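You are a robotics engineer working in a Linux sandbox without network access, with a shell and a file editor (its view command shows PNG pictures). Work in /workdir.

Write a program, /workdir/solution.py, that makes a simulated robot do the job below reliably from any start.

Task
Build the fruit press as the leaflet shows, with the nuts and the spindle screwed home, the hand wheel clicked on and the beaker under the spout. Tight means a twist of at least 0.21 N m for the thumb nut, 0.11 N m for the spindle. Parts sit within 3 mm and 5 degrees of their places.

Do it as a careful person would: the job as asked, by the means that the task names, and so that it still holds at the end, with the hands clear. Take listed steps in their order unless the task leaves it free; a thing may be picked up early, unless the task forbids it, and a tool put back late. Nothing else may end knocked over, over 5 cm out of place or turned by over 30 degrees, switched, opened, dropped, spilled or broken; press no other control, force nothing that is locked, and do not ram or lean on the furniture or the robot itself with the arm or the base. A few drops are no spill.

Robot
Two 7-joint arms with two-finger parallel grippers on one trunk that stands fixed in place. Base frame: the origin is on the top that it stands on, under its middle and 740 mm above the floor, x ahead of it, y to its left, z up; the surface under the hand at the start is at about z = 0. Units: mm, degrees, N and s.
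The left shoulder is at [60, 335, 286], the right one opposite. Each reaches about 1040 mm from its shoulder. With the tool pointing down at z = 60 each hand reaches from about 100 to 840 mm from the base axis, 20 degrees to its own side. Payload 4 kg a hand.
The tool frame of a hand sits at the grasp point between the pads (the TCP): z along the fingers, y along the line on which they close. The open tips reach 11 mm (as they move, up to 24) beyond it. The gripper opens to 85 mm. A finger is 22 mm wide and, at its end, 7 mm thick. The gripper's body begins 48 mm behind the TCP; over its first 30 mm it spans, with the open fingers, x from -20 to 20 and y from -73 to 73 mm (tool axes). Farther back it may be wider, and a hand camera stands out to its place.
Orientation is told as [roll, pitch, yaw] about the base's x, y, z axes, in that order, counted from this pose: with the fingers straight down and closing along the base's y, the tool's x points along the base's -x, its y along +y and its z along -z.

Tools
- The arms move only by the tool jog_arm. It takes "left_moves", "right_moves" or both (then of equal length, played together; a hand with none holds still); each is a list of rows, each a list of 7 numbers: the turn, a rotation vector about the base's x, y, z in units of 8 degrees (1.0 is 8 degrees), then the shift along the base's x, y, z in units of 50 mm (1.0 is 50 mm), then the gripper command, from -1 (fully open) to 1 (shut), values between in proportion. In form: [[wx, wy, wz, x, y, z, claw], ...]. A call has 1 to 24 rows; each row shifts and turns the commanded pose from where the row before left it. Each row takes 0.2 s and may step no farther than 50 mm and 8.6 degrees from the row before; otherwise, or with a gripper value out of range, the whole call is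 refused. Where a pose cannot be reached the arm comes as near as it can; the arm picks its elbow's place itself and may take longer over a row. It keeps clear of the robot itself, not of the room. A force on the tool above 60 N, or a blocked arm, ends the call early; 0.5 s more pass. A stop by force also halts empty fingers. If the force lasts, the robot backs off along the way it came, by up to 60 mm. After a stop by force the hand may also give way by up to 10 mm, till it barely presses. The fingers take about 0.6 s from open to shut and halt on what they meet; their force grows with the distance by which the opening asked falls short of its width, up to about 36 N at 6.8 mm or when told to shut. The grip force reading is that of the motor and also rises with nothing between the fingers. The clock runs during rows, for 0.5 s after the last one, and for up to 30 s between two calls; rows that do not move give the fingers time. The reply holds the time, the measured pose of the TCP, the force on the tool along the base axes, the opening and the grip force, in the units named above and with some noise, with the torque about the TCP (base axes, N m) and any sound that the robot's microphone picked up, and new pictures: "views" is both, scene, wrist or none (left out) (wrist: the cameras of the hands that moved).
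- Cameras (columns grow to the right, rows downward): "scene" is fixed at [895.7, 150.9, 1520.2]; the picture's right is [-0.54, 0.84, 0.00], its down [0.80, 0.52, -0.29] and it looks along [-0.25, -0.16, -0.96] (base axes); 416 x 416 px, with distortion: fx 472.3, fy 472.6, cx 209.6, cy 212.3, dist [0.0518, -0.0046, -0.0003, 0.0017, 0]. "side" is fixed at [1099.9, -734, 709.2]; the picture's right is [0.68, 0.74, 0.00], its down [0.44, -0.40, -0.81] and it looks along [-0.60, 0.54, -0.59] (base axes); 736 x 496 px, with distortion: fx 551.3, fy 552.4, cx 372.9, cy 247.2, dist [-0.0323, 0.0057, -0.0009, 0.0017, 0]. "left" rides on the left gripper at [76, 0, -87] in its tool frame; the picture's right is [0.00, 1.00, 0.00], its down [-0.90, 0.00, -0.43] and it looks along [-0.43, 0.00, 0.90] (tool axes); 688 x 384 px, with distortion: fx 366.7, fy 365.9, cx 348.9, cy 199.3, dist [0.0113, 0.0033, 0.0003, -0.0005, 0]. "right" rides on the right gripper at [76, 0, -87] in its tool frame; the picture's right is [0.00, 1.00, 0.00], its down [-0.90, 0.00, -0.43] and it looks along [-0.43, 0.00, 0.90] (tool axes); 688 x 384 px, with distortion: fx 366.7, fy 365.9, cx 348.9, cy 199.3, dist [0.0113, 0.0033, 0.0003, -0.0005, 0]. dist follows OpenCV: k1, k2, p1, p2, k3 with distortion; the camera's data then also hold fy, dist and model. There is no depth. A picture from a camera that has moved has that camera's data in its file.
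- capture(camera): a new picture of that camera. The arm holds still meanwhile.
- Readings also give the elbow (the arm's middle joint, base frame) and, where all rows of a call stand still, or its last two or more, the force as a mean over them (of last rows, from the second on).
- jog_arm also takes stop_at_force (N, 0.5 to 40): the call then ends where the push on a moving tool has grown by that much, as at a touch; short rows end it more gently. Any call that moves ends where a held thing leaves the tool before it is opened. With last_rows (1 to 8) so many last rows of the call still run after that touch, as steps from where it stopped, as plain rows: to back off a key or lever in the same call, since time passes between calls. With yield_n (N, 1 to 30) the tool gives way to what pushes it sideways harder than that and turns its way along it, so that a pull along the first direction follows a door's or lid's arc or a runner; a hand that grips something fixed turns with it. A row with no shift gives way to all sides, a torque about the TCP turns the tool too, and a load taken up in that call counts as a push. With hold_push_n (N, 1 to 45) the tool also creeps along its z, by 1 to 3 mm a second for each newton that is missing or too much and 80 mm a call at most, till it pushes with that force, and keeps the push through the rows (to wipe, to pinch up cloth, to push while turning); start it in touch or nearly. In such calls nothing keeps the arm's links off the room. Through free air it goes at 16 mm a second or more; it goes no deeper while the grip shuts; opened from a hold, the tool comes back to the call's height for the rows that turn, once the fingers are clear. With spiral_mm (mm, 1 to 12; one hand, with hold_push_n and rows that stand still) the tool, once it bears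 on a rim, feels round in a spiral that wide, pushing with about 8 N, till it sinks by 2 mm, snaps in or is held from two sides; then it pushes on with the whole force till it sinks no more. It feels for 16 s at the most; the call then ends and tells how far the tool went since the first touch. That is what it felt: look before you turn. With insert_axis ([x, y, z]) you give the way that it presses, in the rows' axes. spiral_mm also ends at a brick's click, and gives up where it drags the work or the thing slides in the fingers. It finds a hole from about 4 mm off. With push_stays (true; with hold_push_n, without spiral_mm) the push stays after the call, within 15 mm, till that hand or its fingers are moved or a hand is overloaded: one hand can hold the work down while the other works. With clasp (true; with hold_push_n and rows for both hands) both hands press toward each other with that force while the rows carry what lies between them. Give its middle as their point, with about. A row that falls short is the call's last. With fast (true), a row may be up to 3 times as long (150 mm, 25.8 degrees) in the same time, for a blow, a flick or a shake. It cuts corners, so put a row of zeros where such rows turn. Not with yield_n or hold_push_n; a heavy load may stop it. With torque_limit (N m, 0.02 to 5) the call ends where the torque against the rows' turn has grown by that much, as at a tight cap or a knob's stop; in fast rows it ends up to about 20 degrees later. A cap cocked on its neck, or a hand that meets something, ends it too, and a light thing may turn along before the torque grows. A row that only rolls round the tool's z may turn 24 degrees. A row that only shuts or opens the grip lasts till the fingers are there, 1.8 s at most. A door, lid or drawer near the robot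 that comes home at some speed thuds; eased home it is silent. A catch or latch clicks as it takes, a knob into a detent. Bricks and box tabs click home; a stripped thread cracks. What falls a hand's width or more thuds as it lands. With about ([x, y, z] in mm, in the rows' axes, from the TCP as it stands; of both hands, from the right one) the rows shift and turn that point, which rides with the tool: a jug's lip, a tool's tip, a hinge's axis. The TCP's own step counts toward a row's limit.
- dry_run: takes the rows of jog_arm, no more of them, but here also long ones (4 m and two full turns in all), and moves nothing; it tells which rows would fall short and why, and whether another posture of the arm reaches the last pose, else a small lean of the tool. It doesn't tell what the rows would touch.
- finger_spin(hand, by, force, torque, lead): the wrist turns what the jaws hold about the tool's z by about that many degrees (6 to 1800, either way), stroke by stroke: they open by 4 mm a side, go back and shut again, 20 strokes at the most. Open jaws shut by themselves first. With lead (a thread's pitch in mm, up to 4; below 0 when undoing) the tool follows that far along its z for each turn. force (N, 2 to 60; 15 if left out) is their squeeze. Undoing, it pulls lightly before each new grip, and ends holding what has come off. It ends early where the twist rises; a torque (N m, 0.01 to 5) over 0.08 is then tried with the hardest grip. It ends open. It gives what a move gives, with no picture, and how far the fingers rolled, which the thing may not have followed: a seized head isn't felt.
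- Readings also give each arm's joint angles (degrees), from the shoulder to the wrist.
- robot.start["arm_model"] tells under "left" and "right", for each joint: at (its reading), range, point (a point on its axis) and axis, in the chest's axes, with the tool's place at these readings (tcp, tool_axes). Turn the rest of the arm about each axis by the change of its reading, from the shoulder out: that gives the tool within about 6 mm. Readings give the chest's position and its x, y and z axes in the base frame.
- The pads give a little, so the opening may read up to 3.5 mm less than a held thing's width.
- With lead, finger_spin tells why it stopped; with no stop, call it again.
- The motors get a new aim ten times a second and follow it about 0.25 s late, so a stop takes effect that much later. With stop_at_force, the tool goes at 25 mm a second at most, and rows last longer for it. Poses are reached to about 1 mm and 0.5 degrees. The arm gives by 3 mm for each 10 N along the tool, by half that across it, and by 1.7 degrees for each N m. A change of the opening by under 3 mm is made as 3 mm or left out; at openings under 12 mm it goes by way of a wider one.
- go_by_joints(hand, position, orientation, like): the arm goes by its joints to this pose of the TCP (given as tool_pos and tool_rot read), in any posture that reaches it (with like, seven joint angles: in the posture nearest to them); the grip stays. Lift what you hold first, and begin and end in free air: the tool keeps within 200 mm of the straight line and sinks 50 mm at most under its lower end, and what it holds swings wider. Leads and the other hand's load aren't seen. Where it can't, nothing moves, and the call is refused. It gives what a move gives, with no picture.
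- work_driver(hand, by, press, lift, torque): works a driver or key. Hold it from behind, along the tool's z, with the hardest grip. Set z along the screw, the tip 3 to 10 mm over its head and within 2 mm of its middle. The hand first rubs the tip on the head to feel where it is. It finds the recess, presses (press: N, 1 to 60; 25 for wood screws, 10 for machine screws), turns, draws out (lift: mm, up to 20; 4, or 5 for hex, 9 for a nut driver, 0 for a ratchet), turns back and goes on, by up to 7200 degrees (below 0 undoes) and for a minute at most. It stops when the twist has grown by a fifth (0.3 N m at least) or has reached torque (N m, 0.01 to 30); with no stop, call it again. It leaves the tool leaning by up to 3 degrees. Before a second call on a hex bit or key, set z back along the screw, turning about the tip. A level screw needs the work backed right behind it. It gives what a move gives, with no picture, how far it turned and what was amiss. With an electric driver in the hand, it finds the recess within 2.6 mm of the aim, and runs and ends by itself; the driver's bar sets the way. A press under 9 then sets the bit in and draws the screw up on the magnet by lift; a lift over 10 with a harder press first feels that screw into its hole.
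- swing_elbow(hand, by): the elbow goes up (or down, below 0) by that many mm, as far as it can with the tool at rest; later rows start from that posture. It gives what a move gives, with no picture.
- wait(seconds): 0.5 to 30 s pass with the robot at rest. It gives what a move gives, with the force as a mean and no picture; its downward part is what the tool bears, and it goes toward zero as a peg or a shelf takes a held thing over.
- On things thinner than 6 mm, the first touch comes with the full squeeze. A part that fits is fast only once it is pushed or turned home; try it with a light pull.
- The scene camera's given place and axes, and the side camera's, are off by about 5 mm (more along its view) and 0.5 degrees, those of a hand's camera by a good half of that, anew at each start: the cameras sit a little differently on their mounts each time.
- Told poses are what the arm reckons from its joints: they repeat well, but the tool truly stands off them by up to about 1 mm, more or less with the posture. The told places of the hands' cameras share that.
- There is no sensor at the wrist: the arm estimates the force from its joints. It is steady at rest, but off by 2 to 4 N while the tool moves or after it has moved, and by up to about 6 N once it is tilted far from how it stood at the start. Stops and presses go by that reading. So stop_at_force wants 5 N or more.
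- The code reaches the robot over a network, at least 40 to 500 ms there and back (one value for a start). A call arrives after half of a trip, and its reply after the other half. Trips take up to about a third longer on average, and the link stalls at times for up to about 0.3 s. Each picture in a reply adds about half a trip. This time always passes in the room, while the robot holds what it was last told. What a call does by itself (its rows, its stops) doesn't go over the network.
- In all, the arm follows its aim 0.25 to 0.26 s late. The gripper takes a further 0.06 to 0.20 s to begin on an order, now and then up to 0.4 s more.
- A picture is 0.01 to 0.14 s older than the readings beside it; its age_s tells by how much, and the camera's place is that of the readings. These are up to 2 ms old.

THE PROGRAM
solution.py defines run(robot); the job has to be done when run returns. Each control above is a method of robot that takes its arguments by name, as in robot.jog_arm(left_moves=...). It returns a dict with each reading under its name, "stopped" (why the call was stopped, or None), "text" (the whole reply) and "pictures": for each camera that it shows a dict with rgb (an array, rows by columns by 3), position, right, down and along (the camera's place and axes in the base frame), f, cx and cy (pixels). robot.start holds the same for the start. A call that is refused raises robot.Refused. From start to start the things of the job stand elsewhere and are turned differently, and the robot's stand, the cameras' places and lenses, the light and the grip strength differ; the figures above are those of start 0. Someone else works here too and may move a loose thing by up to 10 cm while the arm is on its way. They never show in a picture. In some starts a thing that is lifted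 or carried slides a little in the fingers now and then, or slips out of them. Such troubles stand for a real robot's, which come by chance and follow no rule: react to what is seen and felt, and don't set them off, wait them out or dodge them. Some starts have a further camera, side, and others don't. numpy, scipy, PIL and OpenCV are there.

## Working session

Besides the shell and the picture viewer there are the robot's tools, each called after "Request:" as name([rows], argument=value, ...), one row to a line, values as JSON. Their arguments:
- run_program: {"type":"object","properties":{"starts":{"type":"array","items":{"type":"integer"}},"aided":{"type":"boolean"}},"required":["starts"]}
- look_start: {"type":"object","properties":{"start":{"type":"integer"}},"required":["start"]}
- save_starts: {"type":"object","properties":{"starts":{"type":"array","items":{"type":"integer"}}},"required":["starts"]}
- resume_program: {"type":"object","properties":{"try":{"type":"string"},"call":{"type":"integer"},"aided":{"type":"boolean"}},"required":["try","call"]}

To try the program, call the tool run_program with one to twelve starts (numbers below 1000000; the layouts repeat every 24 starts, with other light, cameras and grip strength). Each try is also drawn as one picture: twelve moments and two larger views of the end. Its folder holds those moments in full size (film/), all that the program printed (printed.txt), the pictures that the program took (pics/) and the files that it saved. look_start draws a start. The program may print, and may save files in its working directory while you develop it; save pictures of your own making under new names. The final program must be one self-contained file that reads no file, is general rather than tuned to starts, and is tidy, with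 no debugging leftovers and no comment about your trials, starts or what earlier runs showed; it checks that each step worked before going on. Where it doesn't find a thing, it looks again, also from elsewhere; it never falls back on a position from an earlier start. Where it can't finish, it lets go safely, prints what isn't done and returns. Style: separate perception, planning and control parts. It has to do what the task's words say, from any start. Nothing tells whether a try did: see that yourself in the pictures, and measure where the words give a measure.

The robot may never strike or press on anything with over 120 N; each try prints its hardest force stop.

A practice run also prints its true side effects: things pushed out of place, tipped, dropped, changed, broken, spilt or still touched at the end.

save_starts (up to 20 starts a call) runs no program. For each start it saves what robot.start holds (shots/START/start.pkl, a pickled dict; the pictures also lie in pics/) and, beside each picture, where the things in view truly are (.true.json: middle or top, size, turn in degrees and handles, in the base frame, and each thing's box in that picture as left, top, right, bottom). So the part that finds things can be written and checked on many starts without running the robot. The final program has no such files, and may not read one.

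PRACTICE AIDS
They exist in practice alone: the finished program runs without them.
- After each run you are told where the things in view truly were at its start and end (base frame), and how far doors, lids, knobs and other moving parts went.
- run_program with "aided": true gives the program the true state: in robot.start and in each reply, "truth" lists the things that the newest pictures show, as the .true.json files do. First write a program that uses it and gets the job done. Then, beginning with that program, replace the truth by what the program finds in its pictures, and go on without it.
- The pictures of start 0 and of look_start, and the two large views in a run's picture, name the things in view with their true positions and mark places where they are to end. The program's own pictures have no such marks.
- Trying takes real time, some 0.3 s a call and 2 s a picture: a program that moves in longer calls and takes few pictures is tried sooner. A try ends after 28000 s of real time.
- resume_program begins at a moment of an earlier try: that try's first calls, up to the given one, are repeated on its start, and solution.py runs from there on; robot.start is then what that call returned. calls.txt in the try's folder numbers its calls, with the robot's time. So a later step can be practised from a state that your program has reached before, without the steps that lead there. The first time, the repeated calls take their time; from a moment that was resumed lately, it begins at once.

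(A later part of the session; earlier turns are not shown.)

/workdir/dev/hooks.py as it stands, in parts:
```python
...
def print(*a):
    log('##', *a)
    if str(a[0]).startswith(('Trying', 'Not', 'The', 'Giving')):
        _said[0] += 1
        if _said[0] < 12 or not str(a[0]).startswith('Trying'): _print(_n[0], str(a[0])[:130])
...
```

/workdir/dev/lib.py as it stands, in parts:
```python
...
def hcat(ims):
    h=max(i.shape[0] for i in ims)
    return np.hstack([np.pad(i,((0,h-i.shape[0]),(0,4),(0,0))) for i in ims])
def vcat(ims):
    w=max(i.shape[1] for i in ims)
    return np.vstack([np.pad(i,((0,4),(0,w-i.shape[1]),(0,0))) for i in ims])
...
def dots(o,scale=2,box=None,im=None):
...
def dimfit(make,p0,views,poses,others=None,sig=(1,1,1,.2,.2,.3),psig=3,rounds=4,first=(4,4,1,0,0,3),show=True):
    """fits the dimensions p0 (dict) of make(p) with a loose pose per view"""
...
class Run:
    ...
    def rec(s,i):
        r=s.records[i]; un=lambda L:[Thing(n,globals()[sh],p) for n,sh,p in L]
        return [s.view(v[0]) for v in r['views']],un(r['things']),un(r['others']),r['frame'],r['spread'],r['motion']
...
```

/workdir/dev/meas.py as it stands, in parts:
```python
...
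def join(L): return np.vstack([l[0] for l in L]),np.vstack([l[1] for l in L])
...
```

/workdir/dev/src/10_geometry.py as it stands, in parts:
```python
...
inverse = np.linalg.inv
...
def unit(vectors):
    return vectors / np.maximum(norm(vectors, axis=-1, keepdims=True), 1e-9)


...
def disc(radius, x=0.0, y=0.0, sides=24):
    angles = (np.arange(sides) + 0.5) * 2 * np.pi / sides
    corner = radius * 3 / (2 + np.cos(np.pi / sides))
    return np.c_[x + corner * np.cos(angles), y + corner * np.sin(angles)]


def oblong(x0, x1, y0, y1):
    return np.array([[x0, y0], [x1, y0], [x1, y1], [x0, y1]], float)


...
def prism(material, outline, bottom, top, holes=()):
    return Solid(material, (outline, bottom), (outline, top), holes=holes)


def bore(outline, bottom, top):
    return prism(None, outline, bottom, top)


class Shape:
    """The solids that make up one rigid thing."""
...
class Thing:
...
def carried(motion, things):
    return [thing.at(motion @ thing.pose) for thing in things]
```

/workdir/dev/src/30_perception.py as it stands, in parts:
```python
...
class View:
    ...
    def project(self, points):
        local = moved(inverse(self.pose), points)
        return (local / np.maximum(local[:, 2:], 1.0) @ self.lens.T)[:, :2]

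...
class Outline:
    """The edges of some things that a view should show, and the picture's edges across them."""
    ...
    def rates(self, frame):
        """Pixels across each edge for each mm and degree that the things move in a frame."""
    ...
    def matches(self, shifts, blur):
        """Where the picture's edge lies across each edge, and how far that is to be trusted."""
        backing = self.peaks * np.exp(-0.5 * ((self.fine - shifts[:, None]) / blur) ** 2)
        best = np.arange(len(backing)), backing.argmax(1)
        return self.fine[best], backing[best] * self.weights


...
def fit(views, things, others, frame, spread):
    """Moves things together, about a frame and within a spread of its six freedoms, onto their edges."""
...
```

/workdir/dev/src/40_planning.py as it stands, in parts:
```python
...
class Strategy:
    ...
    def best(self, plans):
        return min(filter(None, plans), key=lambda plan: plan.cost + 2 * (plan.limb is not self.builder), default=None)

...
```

View /tmp/a.png

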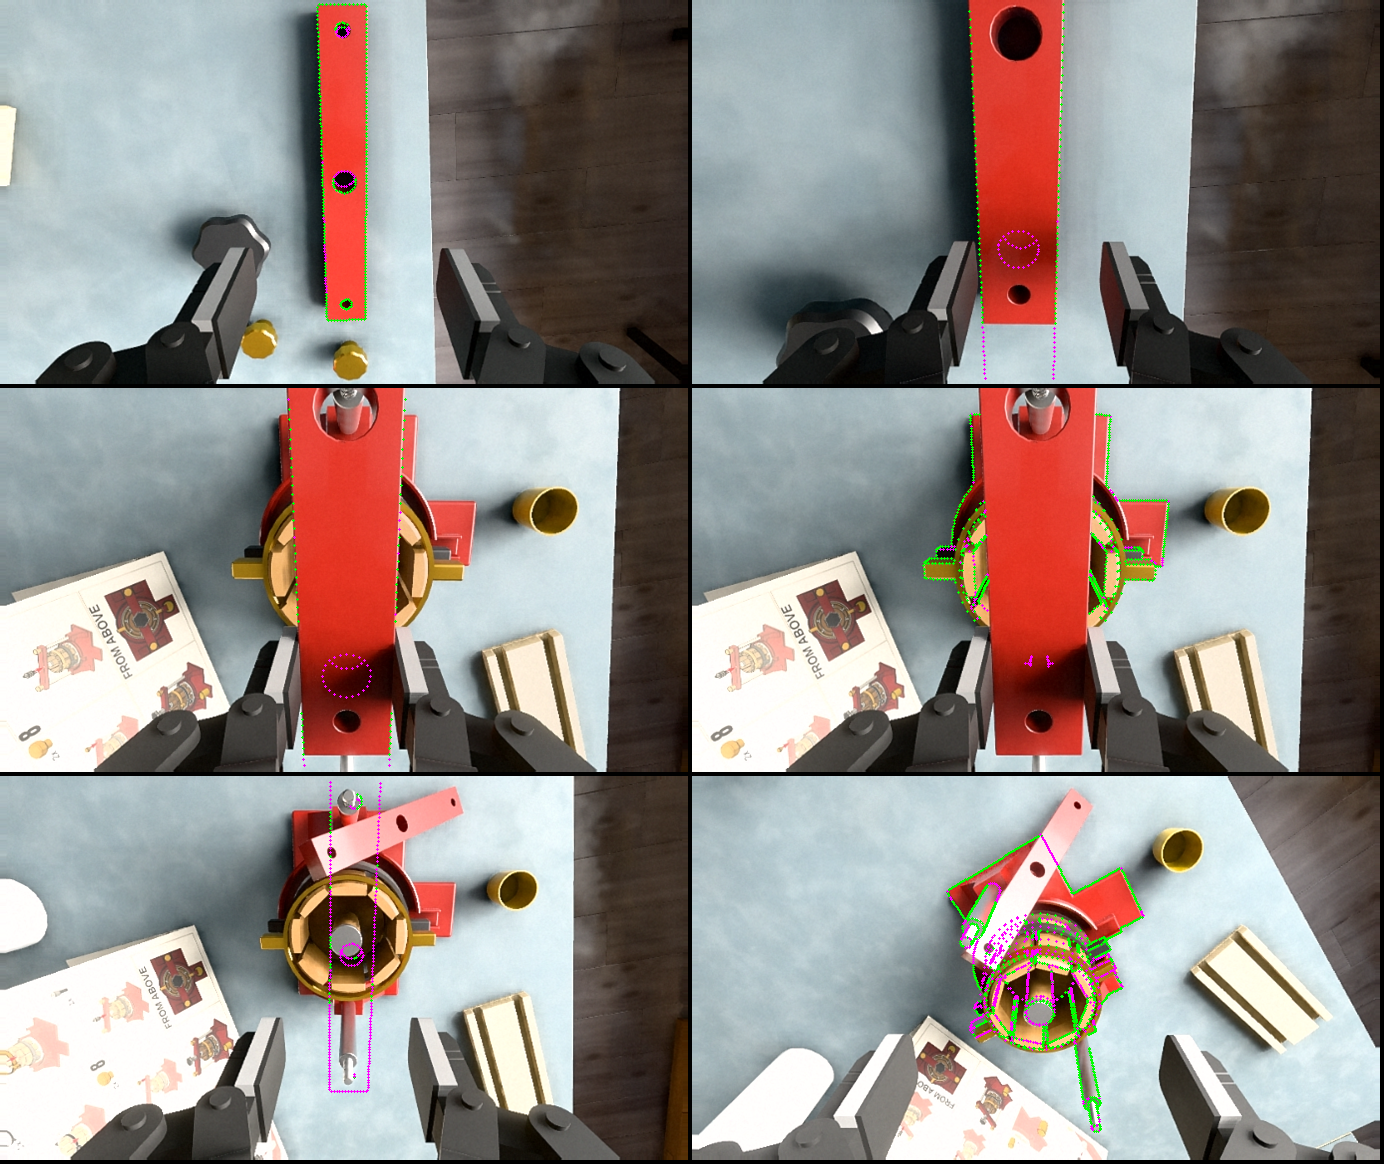

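```bash
cd /workdir/dev; grep -l "huntviews" t*.py; cat t63.py t64.py | head -60; cat > t71.py <<'E'
from lib import *
for d in sorted(glob.glob('/workdir/runs/01[68]_*')+glob.glob('/workdir/runs/020_*')):
    R=Run(d.split('/')[-1]); best={}
    for i,r in enumerate(R.records):
        if r['things'][0][0]=='beam' and r['views'][0][3] is not None and len(r['views'])==1 and r['support']>.4:
            k=r['views'][0][0]
            if k not in best or r['support']>R.records[best[k]]['support']: best[k]=i
    out=[]
    for k,i in best.items():
        V,T,O,fr,sp,mo=R.rec(i); t=carried(mo,T); o=Outline(V[0],t,O,4)
        off,tr=o.matches(np.zeros(len(o.points)),.8); rate=o.rates(t[0].pose)[:,:3]
        a=(unit(rate)[:,1])**2
        out.append('#%d %.2f/%.2f(%d)'%(i,tr.sum()/o.weights.sum(),tr@a/max(o.weights@a,1e-6),o.weights@a))
    print(d[-11:],' '.join(out[:9]),flush=True)
E
export OMP_NUM_THREADS=1; python3 t71.py
```

```text
t40.py
t45.py
t49.py
t50.py
t51.py
t51b.py
t52.py
t53.py
from lib import *
views,poses,others=[],[],[]
for s in (72,73,74,75,76,77,78,79,81,82,83):
    R=Run(f'016_start{s}'); seen=set()
    for i in R.find('plunger'):
        V,T,O,fr,sp,mo=R.rec(i); v=V[0]
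        if v.number<100 or v.number in seen or T[0].tilt>3: continue
        seen.add(v.number); P=mo@T[0].pose
        if P[2,3]>150: P=T[0].pose
        if len(views)%3!=1 or P[2,3]>150 or True: views.append(v); poses.append(P); others.append(O)
print(len(views))
def make(p): return Shape(knob("wood",p.R,0,p.H,p.b,sides=36),prism("wood",disc(p.r),p.H,p.z0),knob("steel",p.c,p.z0,p.z1,p.cb))
k=[i for i in range(len(views)) if i%4!=1 or True][:40]
sh,P=dimfit(make,dict(R=42,H=12,b=2,r=13,c=13.2,z0=96,z1=102,cb=1.3),[views[i] for i in k],[poses[i] for i in k],[others[i] for i in k],sig=(1,1,.4,.3,.3,.01),first=(1,1,.3,0,0,0),show=False)
ims=[dots(Outline(views[i],[Thing('x',sh,P[j])],others[i],4),2,'auto') for j,i in enumerate(k) if j in (16,17,18,19,2,6)]
cv2.imwrite('/tmp/a.png',vcat([hcat(ims[:3]),hcat(ims[3:])]))
from lib import *
recs=[]
for s in (72,73,74,75,76,77,78,79,80,81,82,83):
    R=Run(f'016_start{s}'); seen=set()
    for i in R.find('plunger'):
        r=R.rec(i); v=r[0][0]
        if v.number<100 or v.number in seen or r[1][0].tilt>3: continue
        seen.add(v.number); recs.append((s,r))
def make(p): return Shape(knob("wood",p.R,0,p.H,p.b,sides=36),prism("wood",disc(p.r),p.H,p.z0),knob("steel",p.c,p.z0,102,1.2))
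P0=[r[1][0].pose if r[1][0].pose[2,3]>150 else r[5]@r[1][0].pose for s,r in recs]
sh,P=dimfit(make,dict(R=42,H=14,b=2,r=13,c=13.2,z0=94),[r[0][0] for s,r in recs],P0,[r[2] for s,r in recs],sig=(1,1,.3,.3,.3,.01),first=(1,1,.3,0,0,0),show=False)
M={'old':PLUNGER,'new':sh,'flat':Shape(knob("wood",42,0,14,2,sides=36),prism("wood",disc(13),14,94),prism("steel",disc(13.2),94,101.3))}
for name,shape in M.items():
    out=[]
    for s,(V,T,O,fr,sp,mo) in recs:
        f=fit(V,[Thing('plunger',shape,T[0].pose)],O,fr,sp); d=moved(f.motion@T[0].pose,[0,0,5])-moved(T[0].pose,[0,0,5])
        out.append((T[0].pose[2,3],f.support,*(d@V[0].hand.pose[:3,:3])))
    out=np.array(out)
    for lab,m in(('table',out[:,0]<10),('hand',out[:,0]>150),('seat',(out[:,0]>80)&(out[:,0]<100))):
        print(name,lab,m.sum(),'sup',out[m,1].min().round(2),out[m,1].mean().round(2),'d',out[m,2:].mean(0),out[m,2:].std(0))
016_start72 #24 0.92/0.76(14) #148 0.82/0.64(24) #153 0.75/0.33(15) #156 0.76/0.85(14) #158 0.84/0.77(23)
016_start73 #22 0.70/0.86(5) #25 0.90/0.80(24) #147 0.64/0.56(23) #152 0.58/0.31(15) #155 0.78/0.70(13) #157 0.84/0.72(23)
016_start74 #21 0.95/0.93(7) #24 0.88/0.87(23) #155 0.81/0.61(33) #160 0.80/0.39(18) #163 0.74/0.37(14) #165 0.84/0.78(28)
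016_start75 #17 0.71/0.25(6) #20 0.79/0.72(25) #68 0.80/0.73(25) #172 0.84/0.56(22) #177 0.86/0.84(8) #188 0.86/0.66(24) #193 0.78/0.35(15) #196 0.78/0.52(13) #198 0.83/0.74(24)
016_start76 #22 0.65/0.90(3) #25 0.87/0.70(19) #158 0.60/0.44(33) #163 0.55/0.25(18) #166 0.75/0.43(16) #168 0.77/0.74(28)
016_start77 #24 0.49/0.31(5) #25 0.68/0.73(31) #146 0.83/0.58(33) #151 0.80/0.36(18) #154 0.76/0.32(14) #156 0.81/0.81(26)
016_start78 #22 0.69/0.27(5) #25 0.87/0.74(18) #136 0.79/0.60(34) #141 0.75/0.26(18) #144 0.74/0.41(15) #146 0.84/0.80(27)
016_start79 #21 0.65/0.22(7) #24 0.72/0.72(28) #134 0.87/0.64(24) #139 0.79/0.40(15) #142 0.86/0.72(13) #144 0.87/0.76(23)
016_start80 #22 0.94/0.86(4) #25 0.89/0.75(25) #144 0.85/0.57(24) #149 0.75/0.31(15) #152 0.74/0.54(11) #154 0.84/0.77(23)
016_start81 #23 0.40/0.11(7) #24 0.61/0.71(29) #147 0.66/0.51(34) #152 0.59/0.23(18) #155 0.69/0.31(14) #157 0.78/0.81(28)
016_start82 #22 0.41/0.17(6) #25 0.87/0.66(29) #140 0.84/0.61(33) #145 0.78/0.37(18) #148 0.72/0.33(14) #150 0.82/0.81(26)
016_start83 #22 0.68/0.98(6) #25 0.89/0.79(24) #131 0.73/0.52(34) #136 0.61/0.25(19) #139 0.75/0.54(16) #141 0.82/0.80(28)
018_start84 #22 0.65/0.90(6) #25 0.62/0.70(29) #140 0.60/0.55(23) #145 0.52/0.26(15) #155 0.61/0.58(23) #160 0.52/0.26(15) #163 0.77/0.72(10) #165 0.86/0.75(23)
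018_start85 #17 0.81/0.89(6) #20 0.92/0.84(24) #133 0.84/0.70(48) #138 0.74/0.49(18) #141 0.74/0.25(15) #143 0.82/0.78(28)
018_start86 #24 0.86/0.78(24) #132 0.84/0.67(33) #137 0.78/0.35(18) #140 0.76/0.43(15) #142 0.85/0.74(29)
018_start87 #20 0.79/0.20(3) #21 0.88/0.72(24) #137 0.59/0.53(23) #142 0.50/0.26(15) #145 0.76/0.65(13) #147 0.82/0.76(23)
018_start88 #22 0.96/0.83(3) #24 0.89/0.77(25) #142 0.60/0.64(48) #147 0.50/0.25(19) #150 0.70/0.27(13) #152 0.73/0.79(27)
018_start89 #17 0.66/0.26(6) #19 0.72/0.73(26) #147 0.84/0.66(23) #152 0.80/0.39(15) #155 0.80/0.78(13) #157 0.87/0.75(23)
018_start90 #22 0.65/0.30(8) #25 0.60/0.70(29) #141 0.79/0.48(34) #146 0.74/0.30(18) #149 0.71/0.31(14) #151 0.77/0.81(26)
018_start91 #23 0.43/0.09(3) #24 0.71/0.70(27) #134 0.84/0.66(34) #149 0.82/0.78(49) #154 0.79/0.39(20) #163 0.84/0.76(49) #168 0.77/0.42(20) #171 0.76/0.54(20) #173 0.80/0.85(45)
018_start92 #22 0.67/0.90(5) #25 0.89/0.74(23) #140 0.67/0.54(20) #145 0.73/0.82(7) #148 0.87/0.85(4) #150 0.88/0.90(20)
018_start94 #21 0.81/0.90(6) #24 0.62/0.72(29) #145 0.73/0.55(21) #150 0.81/0.86(8) #153 0.84/0.80(3) #155 0.88/0.87(21)
018_start95 #22 0.78/0.83(8) #25 0.86/0.62(22) #147 0.60/0.54(23) #152 0.52/0.26(15) #155 0.75/0.70(13) #157 0.80/0.81(23)
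018_start96 #24 0.91/0.76(15) #151 0.81/0.62(23) #156 0.77/0.31(15) #159 0.82/0.73(12) #161 0.85/0.81(23)
20_start100 #24 0.96/0.90(3) #25 0.85/0.67(23) #94 0.67/0.97(8) #175 0.60/0.51(32) #180 0.51/0.23(18) #183 0.74/0.38(15) #185 0.79/0.80(26)
20_start101 #21 0.93/0.91(5) #22 0.86/0.66(19) #136 0.80/0.54(33) #141 0.69/0.28(18) #144 0.75/0.47(15) #146 0.83/0.77(28)
20_start102 #19 0.93/0.88(5) #22 0.84/0.60(22) #139 0.70/0.51(33) #144 0.60/0.25(18) #147 0.75/0.34(14) #149 0.75/0.78(25)
20_start103 #22 0.64/0.22(7) #25 0.90/0.77(23) #137 0.64/0.55(23) #142 0.62/0.28(15) #145 0.82/0.61(13) #147 0.84/0.76(23)
20_start104 #19 0.89/0.86(7) #22 0.62/0.67(29) #132 0.80/0.61(23) #137 0.74/0.27(16) #140 0.80/0.59(12) #142 0.83/0.72(23)
20_start105 #22 0.62/0.29(7) #25 0.91/0.83(24) #142 0.85/0.65(33) #147 0.79/0.45(19) #150 0.76/0.51(15) #152 0.86/0.79(27)
20_start106 #22 0.60/0.31(4) #23 0.88/0.74(17) #138 0.76/0.70(48) #143 0.60/0.00(18) #146 0.58/0.02(15) #165 0.47/0.04(20) #221 0.51/0.26(18) #248 0.48/0.40(9) #253 0.49/0.24(20)
20_start107 #21 0.79/0.93(6) #24 0.89/0.79(24) #131 0.86/0.75(23) #136 0.80/0.38(15) #139 0.79/0.55(13) #141 0.86/0.77(23)
20_start120 #24 0.82/0.63(26) #147 0.86/0.74(23) #152 0.82/0.45(15) #155 0.81/0.73(12) #157 0.88/0.73(23)
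020_start97 #21 0.78/0.95(5) #24 0.64/0.67(28) #132 0.76/0.54(24) #137 0.80/0.28(15) #140 0.81/0.71(13) #142 0.85/0.78(24)
020_start98 #19 0.94/0.93(7) #127 0.88/0.81(21) #160 0.86/0.59(33) #165 0.76/0.38(18) #168 0.70/0.43(14) #170 0.84/0.77(27)
020_start99 #22 0.75/0.66(6) #25 0.68/0.72(25) #148 0.71/0.50(22) #153 0.82/0.90(7) #156 0.83/0.80(4) #158 0.84/0.87(21)
```

```bash
cd /workdir/dev; cat > t72.py <<'E'
from lib import *
ims=[]
for a in sys.argv[1:]:
    r,i=a.split('#'); R=Run(r)
    V,T,O,fr,sp,mo=R.rec(int(i)); t=carried(mo,T); o=Outline(V[0],t,O,4); im=dots(o,3); x,y=(V[0].project([t[0].middle+[0,0,5]])[0]*3).astype(int)
    ims.append(im[max(y-130,0):y+130,x-150:x+150])
cv2.imwrite('/tmp/a.png',vcat([hcat(ims[i:i+4]) for i in range(0,len(ims),4)]))
E
export OMP_NUM_THREADS=1; python3 t72.py 016_start81#152 016_start81#155 020_start100#180 020_start100#183 018_start88#147 018_start88#150 018_start85#138 018_start85#141; sed -n 1,40p t53.py
```

```text
from lib import *
import lib
R=Run('015_start65')
fs=sorted(glob.glob(R.dir+'/pics/*_scene.png'))[:2]+sorted(glob.glob(R.dir+'/pics/*_side.png'))[:1]
views=[Camera().view(picture(f)) for f in fs]
S=Scene(); S.find(views[1:2],S.base); ims=[]
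for v in views:
    S.fixtures=[]; S.find_leaflet([v]); ims.append(dots(Outline(v,S.fixtures,[S.base],4),1) if S.fixtures else v.rgb[...,::-1].astype(np.uint8))
    if S.fixtures: print(S.fixtures[0].pose[:2,3],heading(S.fixtures[0].pose))
h,V,part=huntviews(R,1); print([(p[:2,3],heading(p)) for n,sh,p in h['known'] if n=='leaflet'])
cv2.imwrite('/workdir/tmp/a.png',hcat(ims))
```

View /tmp/a.png

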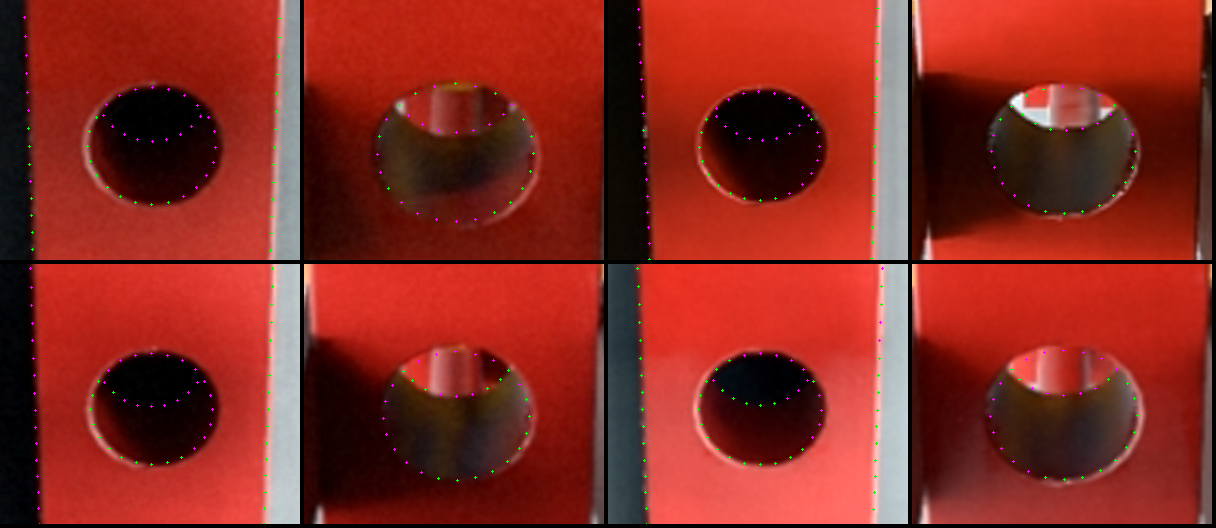

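```bash
cd /workdir/dev; cat > t73.py <<'E'
from lib import *
recs=[]
for d in sorted(glob.glob('/workdir/runs/018_*')+glob.glob('/workdir/runs/020_*')):
    R=Run(d.split('/')[-1]); best={}
    if '106' in d: continue
    for i,r in enumerate(R.records):
        if r['things'][0][0]=='beam' and r['views'][0][3] is not None and len(r['views'])==1 and r['support']>.4 and r['views'][0][0]>100:
            k=r['views'][0][0]
            if k not in best or r['support']>R.records[best[k]]['support']: best[k]=i
    for i in list(best.values())[-4:]:
        V,T,O,fr,sp,mo=R.rec(i); V[0].rgb=V[0].rgb.astype(np.float16); recs.append((V[0],mo@T[0].pose,O,fr,sp,T[0].pose))
    if len(recs)>=64: break
for r in recs: r[0].rgb=r[0].rgb.astype(np.float32)
def make(p): return Shape(prism("red", oblong(-p.w, p.w, -p.l, p.l), 0.3, 19.7,[bore(disc(p.r), 0.3, 19.7)] + [bore(disc(p.s, 0, y, 16), 0.3, 19.7) for y in (-102, 102)]))
sh,P=dimfit(make,dict(w=15.8,l=116.7,r=8.7,s=4.4),[r[0] for r in recs[:32]],[r[1] for r in recs[:32]],[r[2] for r in recs[:32]],sig=(1,1,.3,.1,.1,.3),first=None,show=False)
for rr,ss in ((8.3,4.4),(8.5,4.5),(8.65,4.6),(8.8,4.7),(9,4.9)):
    shape=make(type('P',(),dict(w=15.8,l=116.7,r=rr,s=ss))); out=[]
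    for v,P,O,fr,sp,P0 in recs:
        f=fit([v],[Thing('beam',shape,P0)],O,fr,sp); t=[Thing('beam',shape,f.motion@P0)]; o=Outline(v,t,O,4)
        off,tr=o.matches(np.zeros(len(o.points)),.8); a=(unit(o.rates(t[0].pose)[:,:3])[:,1])**2
        out.append((f.support,tr@a/(o.weights@a),(inverse(P)@t[0].pose)[1,3]))
    out=np.array(out).reshape(-1,4,3)
    print(rr,ss,'sup',out[...,0].mean(0),'cross',out[...,1].mean(0),'min',out[...,1].min(0),'dy',np.abs(out[...,2]).mean(0),flush=True)
E
export OMP_NUM_THREADS=1; python3 t73.py
```

```text
support 0.77 w=15.69(0.01) l=116.70(0.07) r=8.53(0.02) s=4.58(0.07)
8.3 4.4 sup [0.72 0.66 0.77 0.82] cross [0.58 0.38 0.56 0.79] min [0.48 0.23 0.25 0.74] dy [0.   0.   0.09 0.01]
8.5 4.5 sup [0.72 0.66 0.79 0.82] cross [0.58 0.39 0.64 0.81] min [0.46 0.24 0.31 0.75] dy [0.02 0.06 0.31 0.13]
8.65 4.6 sup [0.71 0.67 0.79 0.82] cross [0.57 0.37 0.66 0.79] min [0.45 0.23 0.33 0.72] dy [0.04 0.16 0.34 0.21]
8.8 4.7 sup [0.71 0.67 0.79 0.81] cross [0.56 0.35 0.64 0.76] min [0.45 0.21 0.28 0.64] dy [0.06 0.21 0.36 0.31]
9 4.9 sup [0.71 0.67 0.78 0.81] cross [0.53 0.32 0.59 0.73] min [0.41 0.19 0.31 0.63] dy [0.08 0.24 0.39 0.38]
```

```bash
cd /workdir/dev; ls; wc -l src/*; cat ed.py; cat build.py
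```

```text
base.py
build.py
e1.py
e2.py
e3.py
e4.py
e5.py
e6.py
e7.py
e8.py
e9.py
ed.py
ex1.py
ex2.py
ex3.py
ex4.py
ex5.py
ex6.py
ex7.py
ex8.py
ex9.py
fake.py
hooks.py
kin0.py
lg.sh
lib.py
lx.sh
mc.py
meas.py
mont.py
sh.sh
src
src_v1
src_v2
src_v3
src_v4
src_v5
t1.py
t10.py
t11.py
t12.py
t13.py
t14.py
t15.py
t16.py
t17.py
t18.py
t19.py
t2.py
t20.py
t21.py
t22.py
t23.py
t24.py
t25.py
t26.py
t27.py
t28.py
t29.py
t3.py
t30.py
t31.py
t4.py
t40.py
t41.py
t42.py
t43.py
t44.py
t45.py
t46.py
t47.py
t48.py
t49.py
t5.py
t50.py
t51.py
t51b.py
t52.py
t53.py
t54.py
t6.py
t60.py
t61.py
t62.py
t63.py
t64.py
t65.py
t7.py
t70.py
t71.py
t72.py
t73.py
t8.py
t9.py
   288 src/10_geometry.py
   229 src/20_kit.py
   771 src/30_perception.py
   529 src/40_planning.py
   222 src/50_control.py
   466 src/60_job.py
  2505 total
def sub(path, old, new, count=1):
    path = {'G':'10_geometry','K':'20_kit','P':'30_perception','L':'40_planning','C':'50_control','J':'60_job'}.get(path, path)
    path = f'/workdir/dev/src/{path}.py' if path[0].isdigit() else path
    s = open(path).read()
    assert s.count(old) >= 1, (path, old)
    open(path, 'w').write(s.replace(old, new, count))
"""build.py [final] [stop=N] [resume=RUN:CALL] [extra.py ...]"""
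import glob,sys,pickle,base64
parts=[open(f).read().rstrip('\n') for f in sorted(glob.glob('/workdir/dev/src/[0-9]*.py'))]
if 'final' in sys.argv: parts=['\n'.join(l for l in p.split('\n') if not l.lstrip().startswith('debug(')) for p in parts]
else:
    parts.append(open('/workdir/dev/hooks.py').read())
    for a in sys.argv[1:]:
        if a.startswith('stop='): parts.append('STOP_AFTER='+a[5:])
        elif a.startswith('resume='):
            r,c=a[7:].split(':'); s=pickle.load(open(glob.glob(f'/workdir/runs/{r}*/dump.pkl')[0],'rb'))['states'][int(c)]
            parts.append('RESUME=(%s,%r)'%(c,base64.b64encode(pickle.dumps(s))))
        else: parts.append(open(a).read())
open('/workdir/solution.py','w').write('\n\n\n'.join(parts)+'\n')
compile(open('/workdir/solution.py').read(),'s','exec')
```

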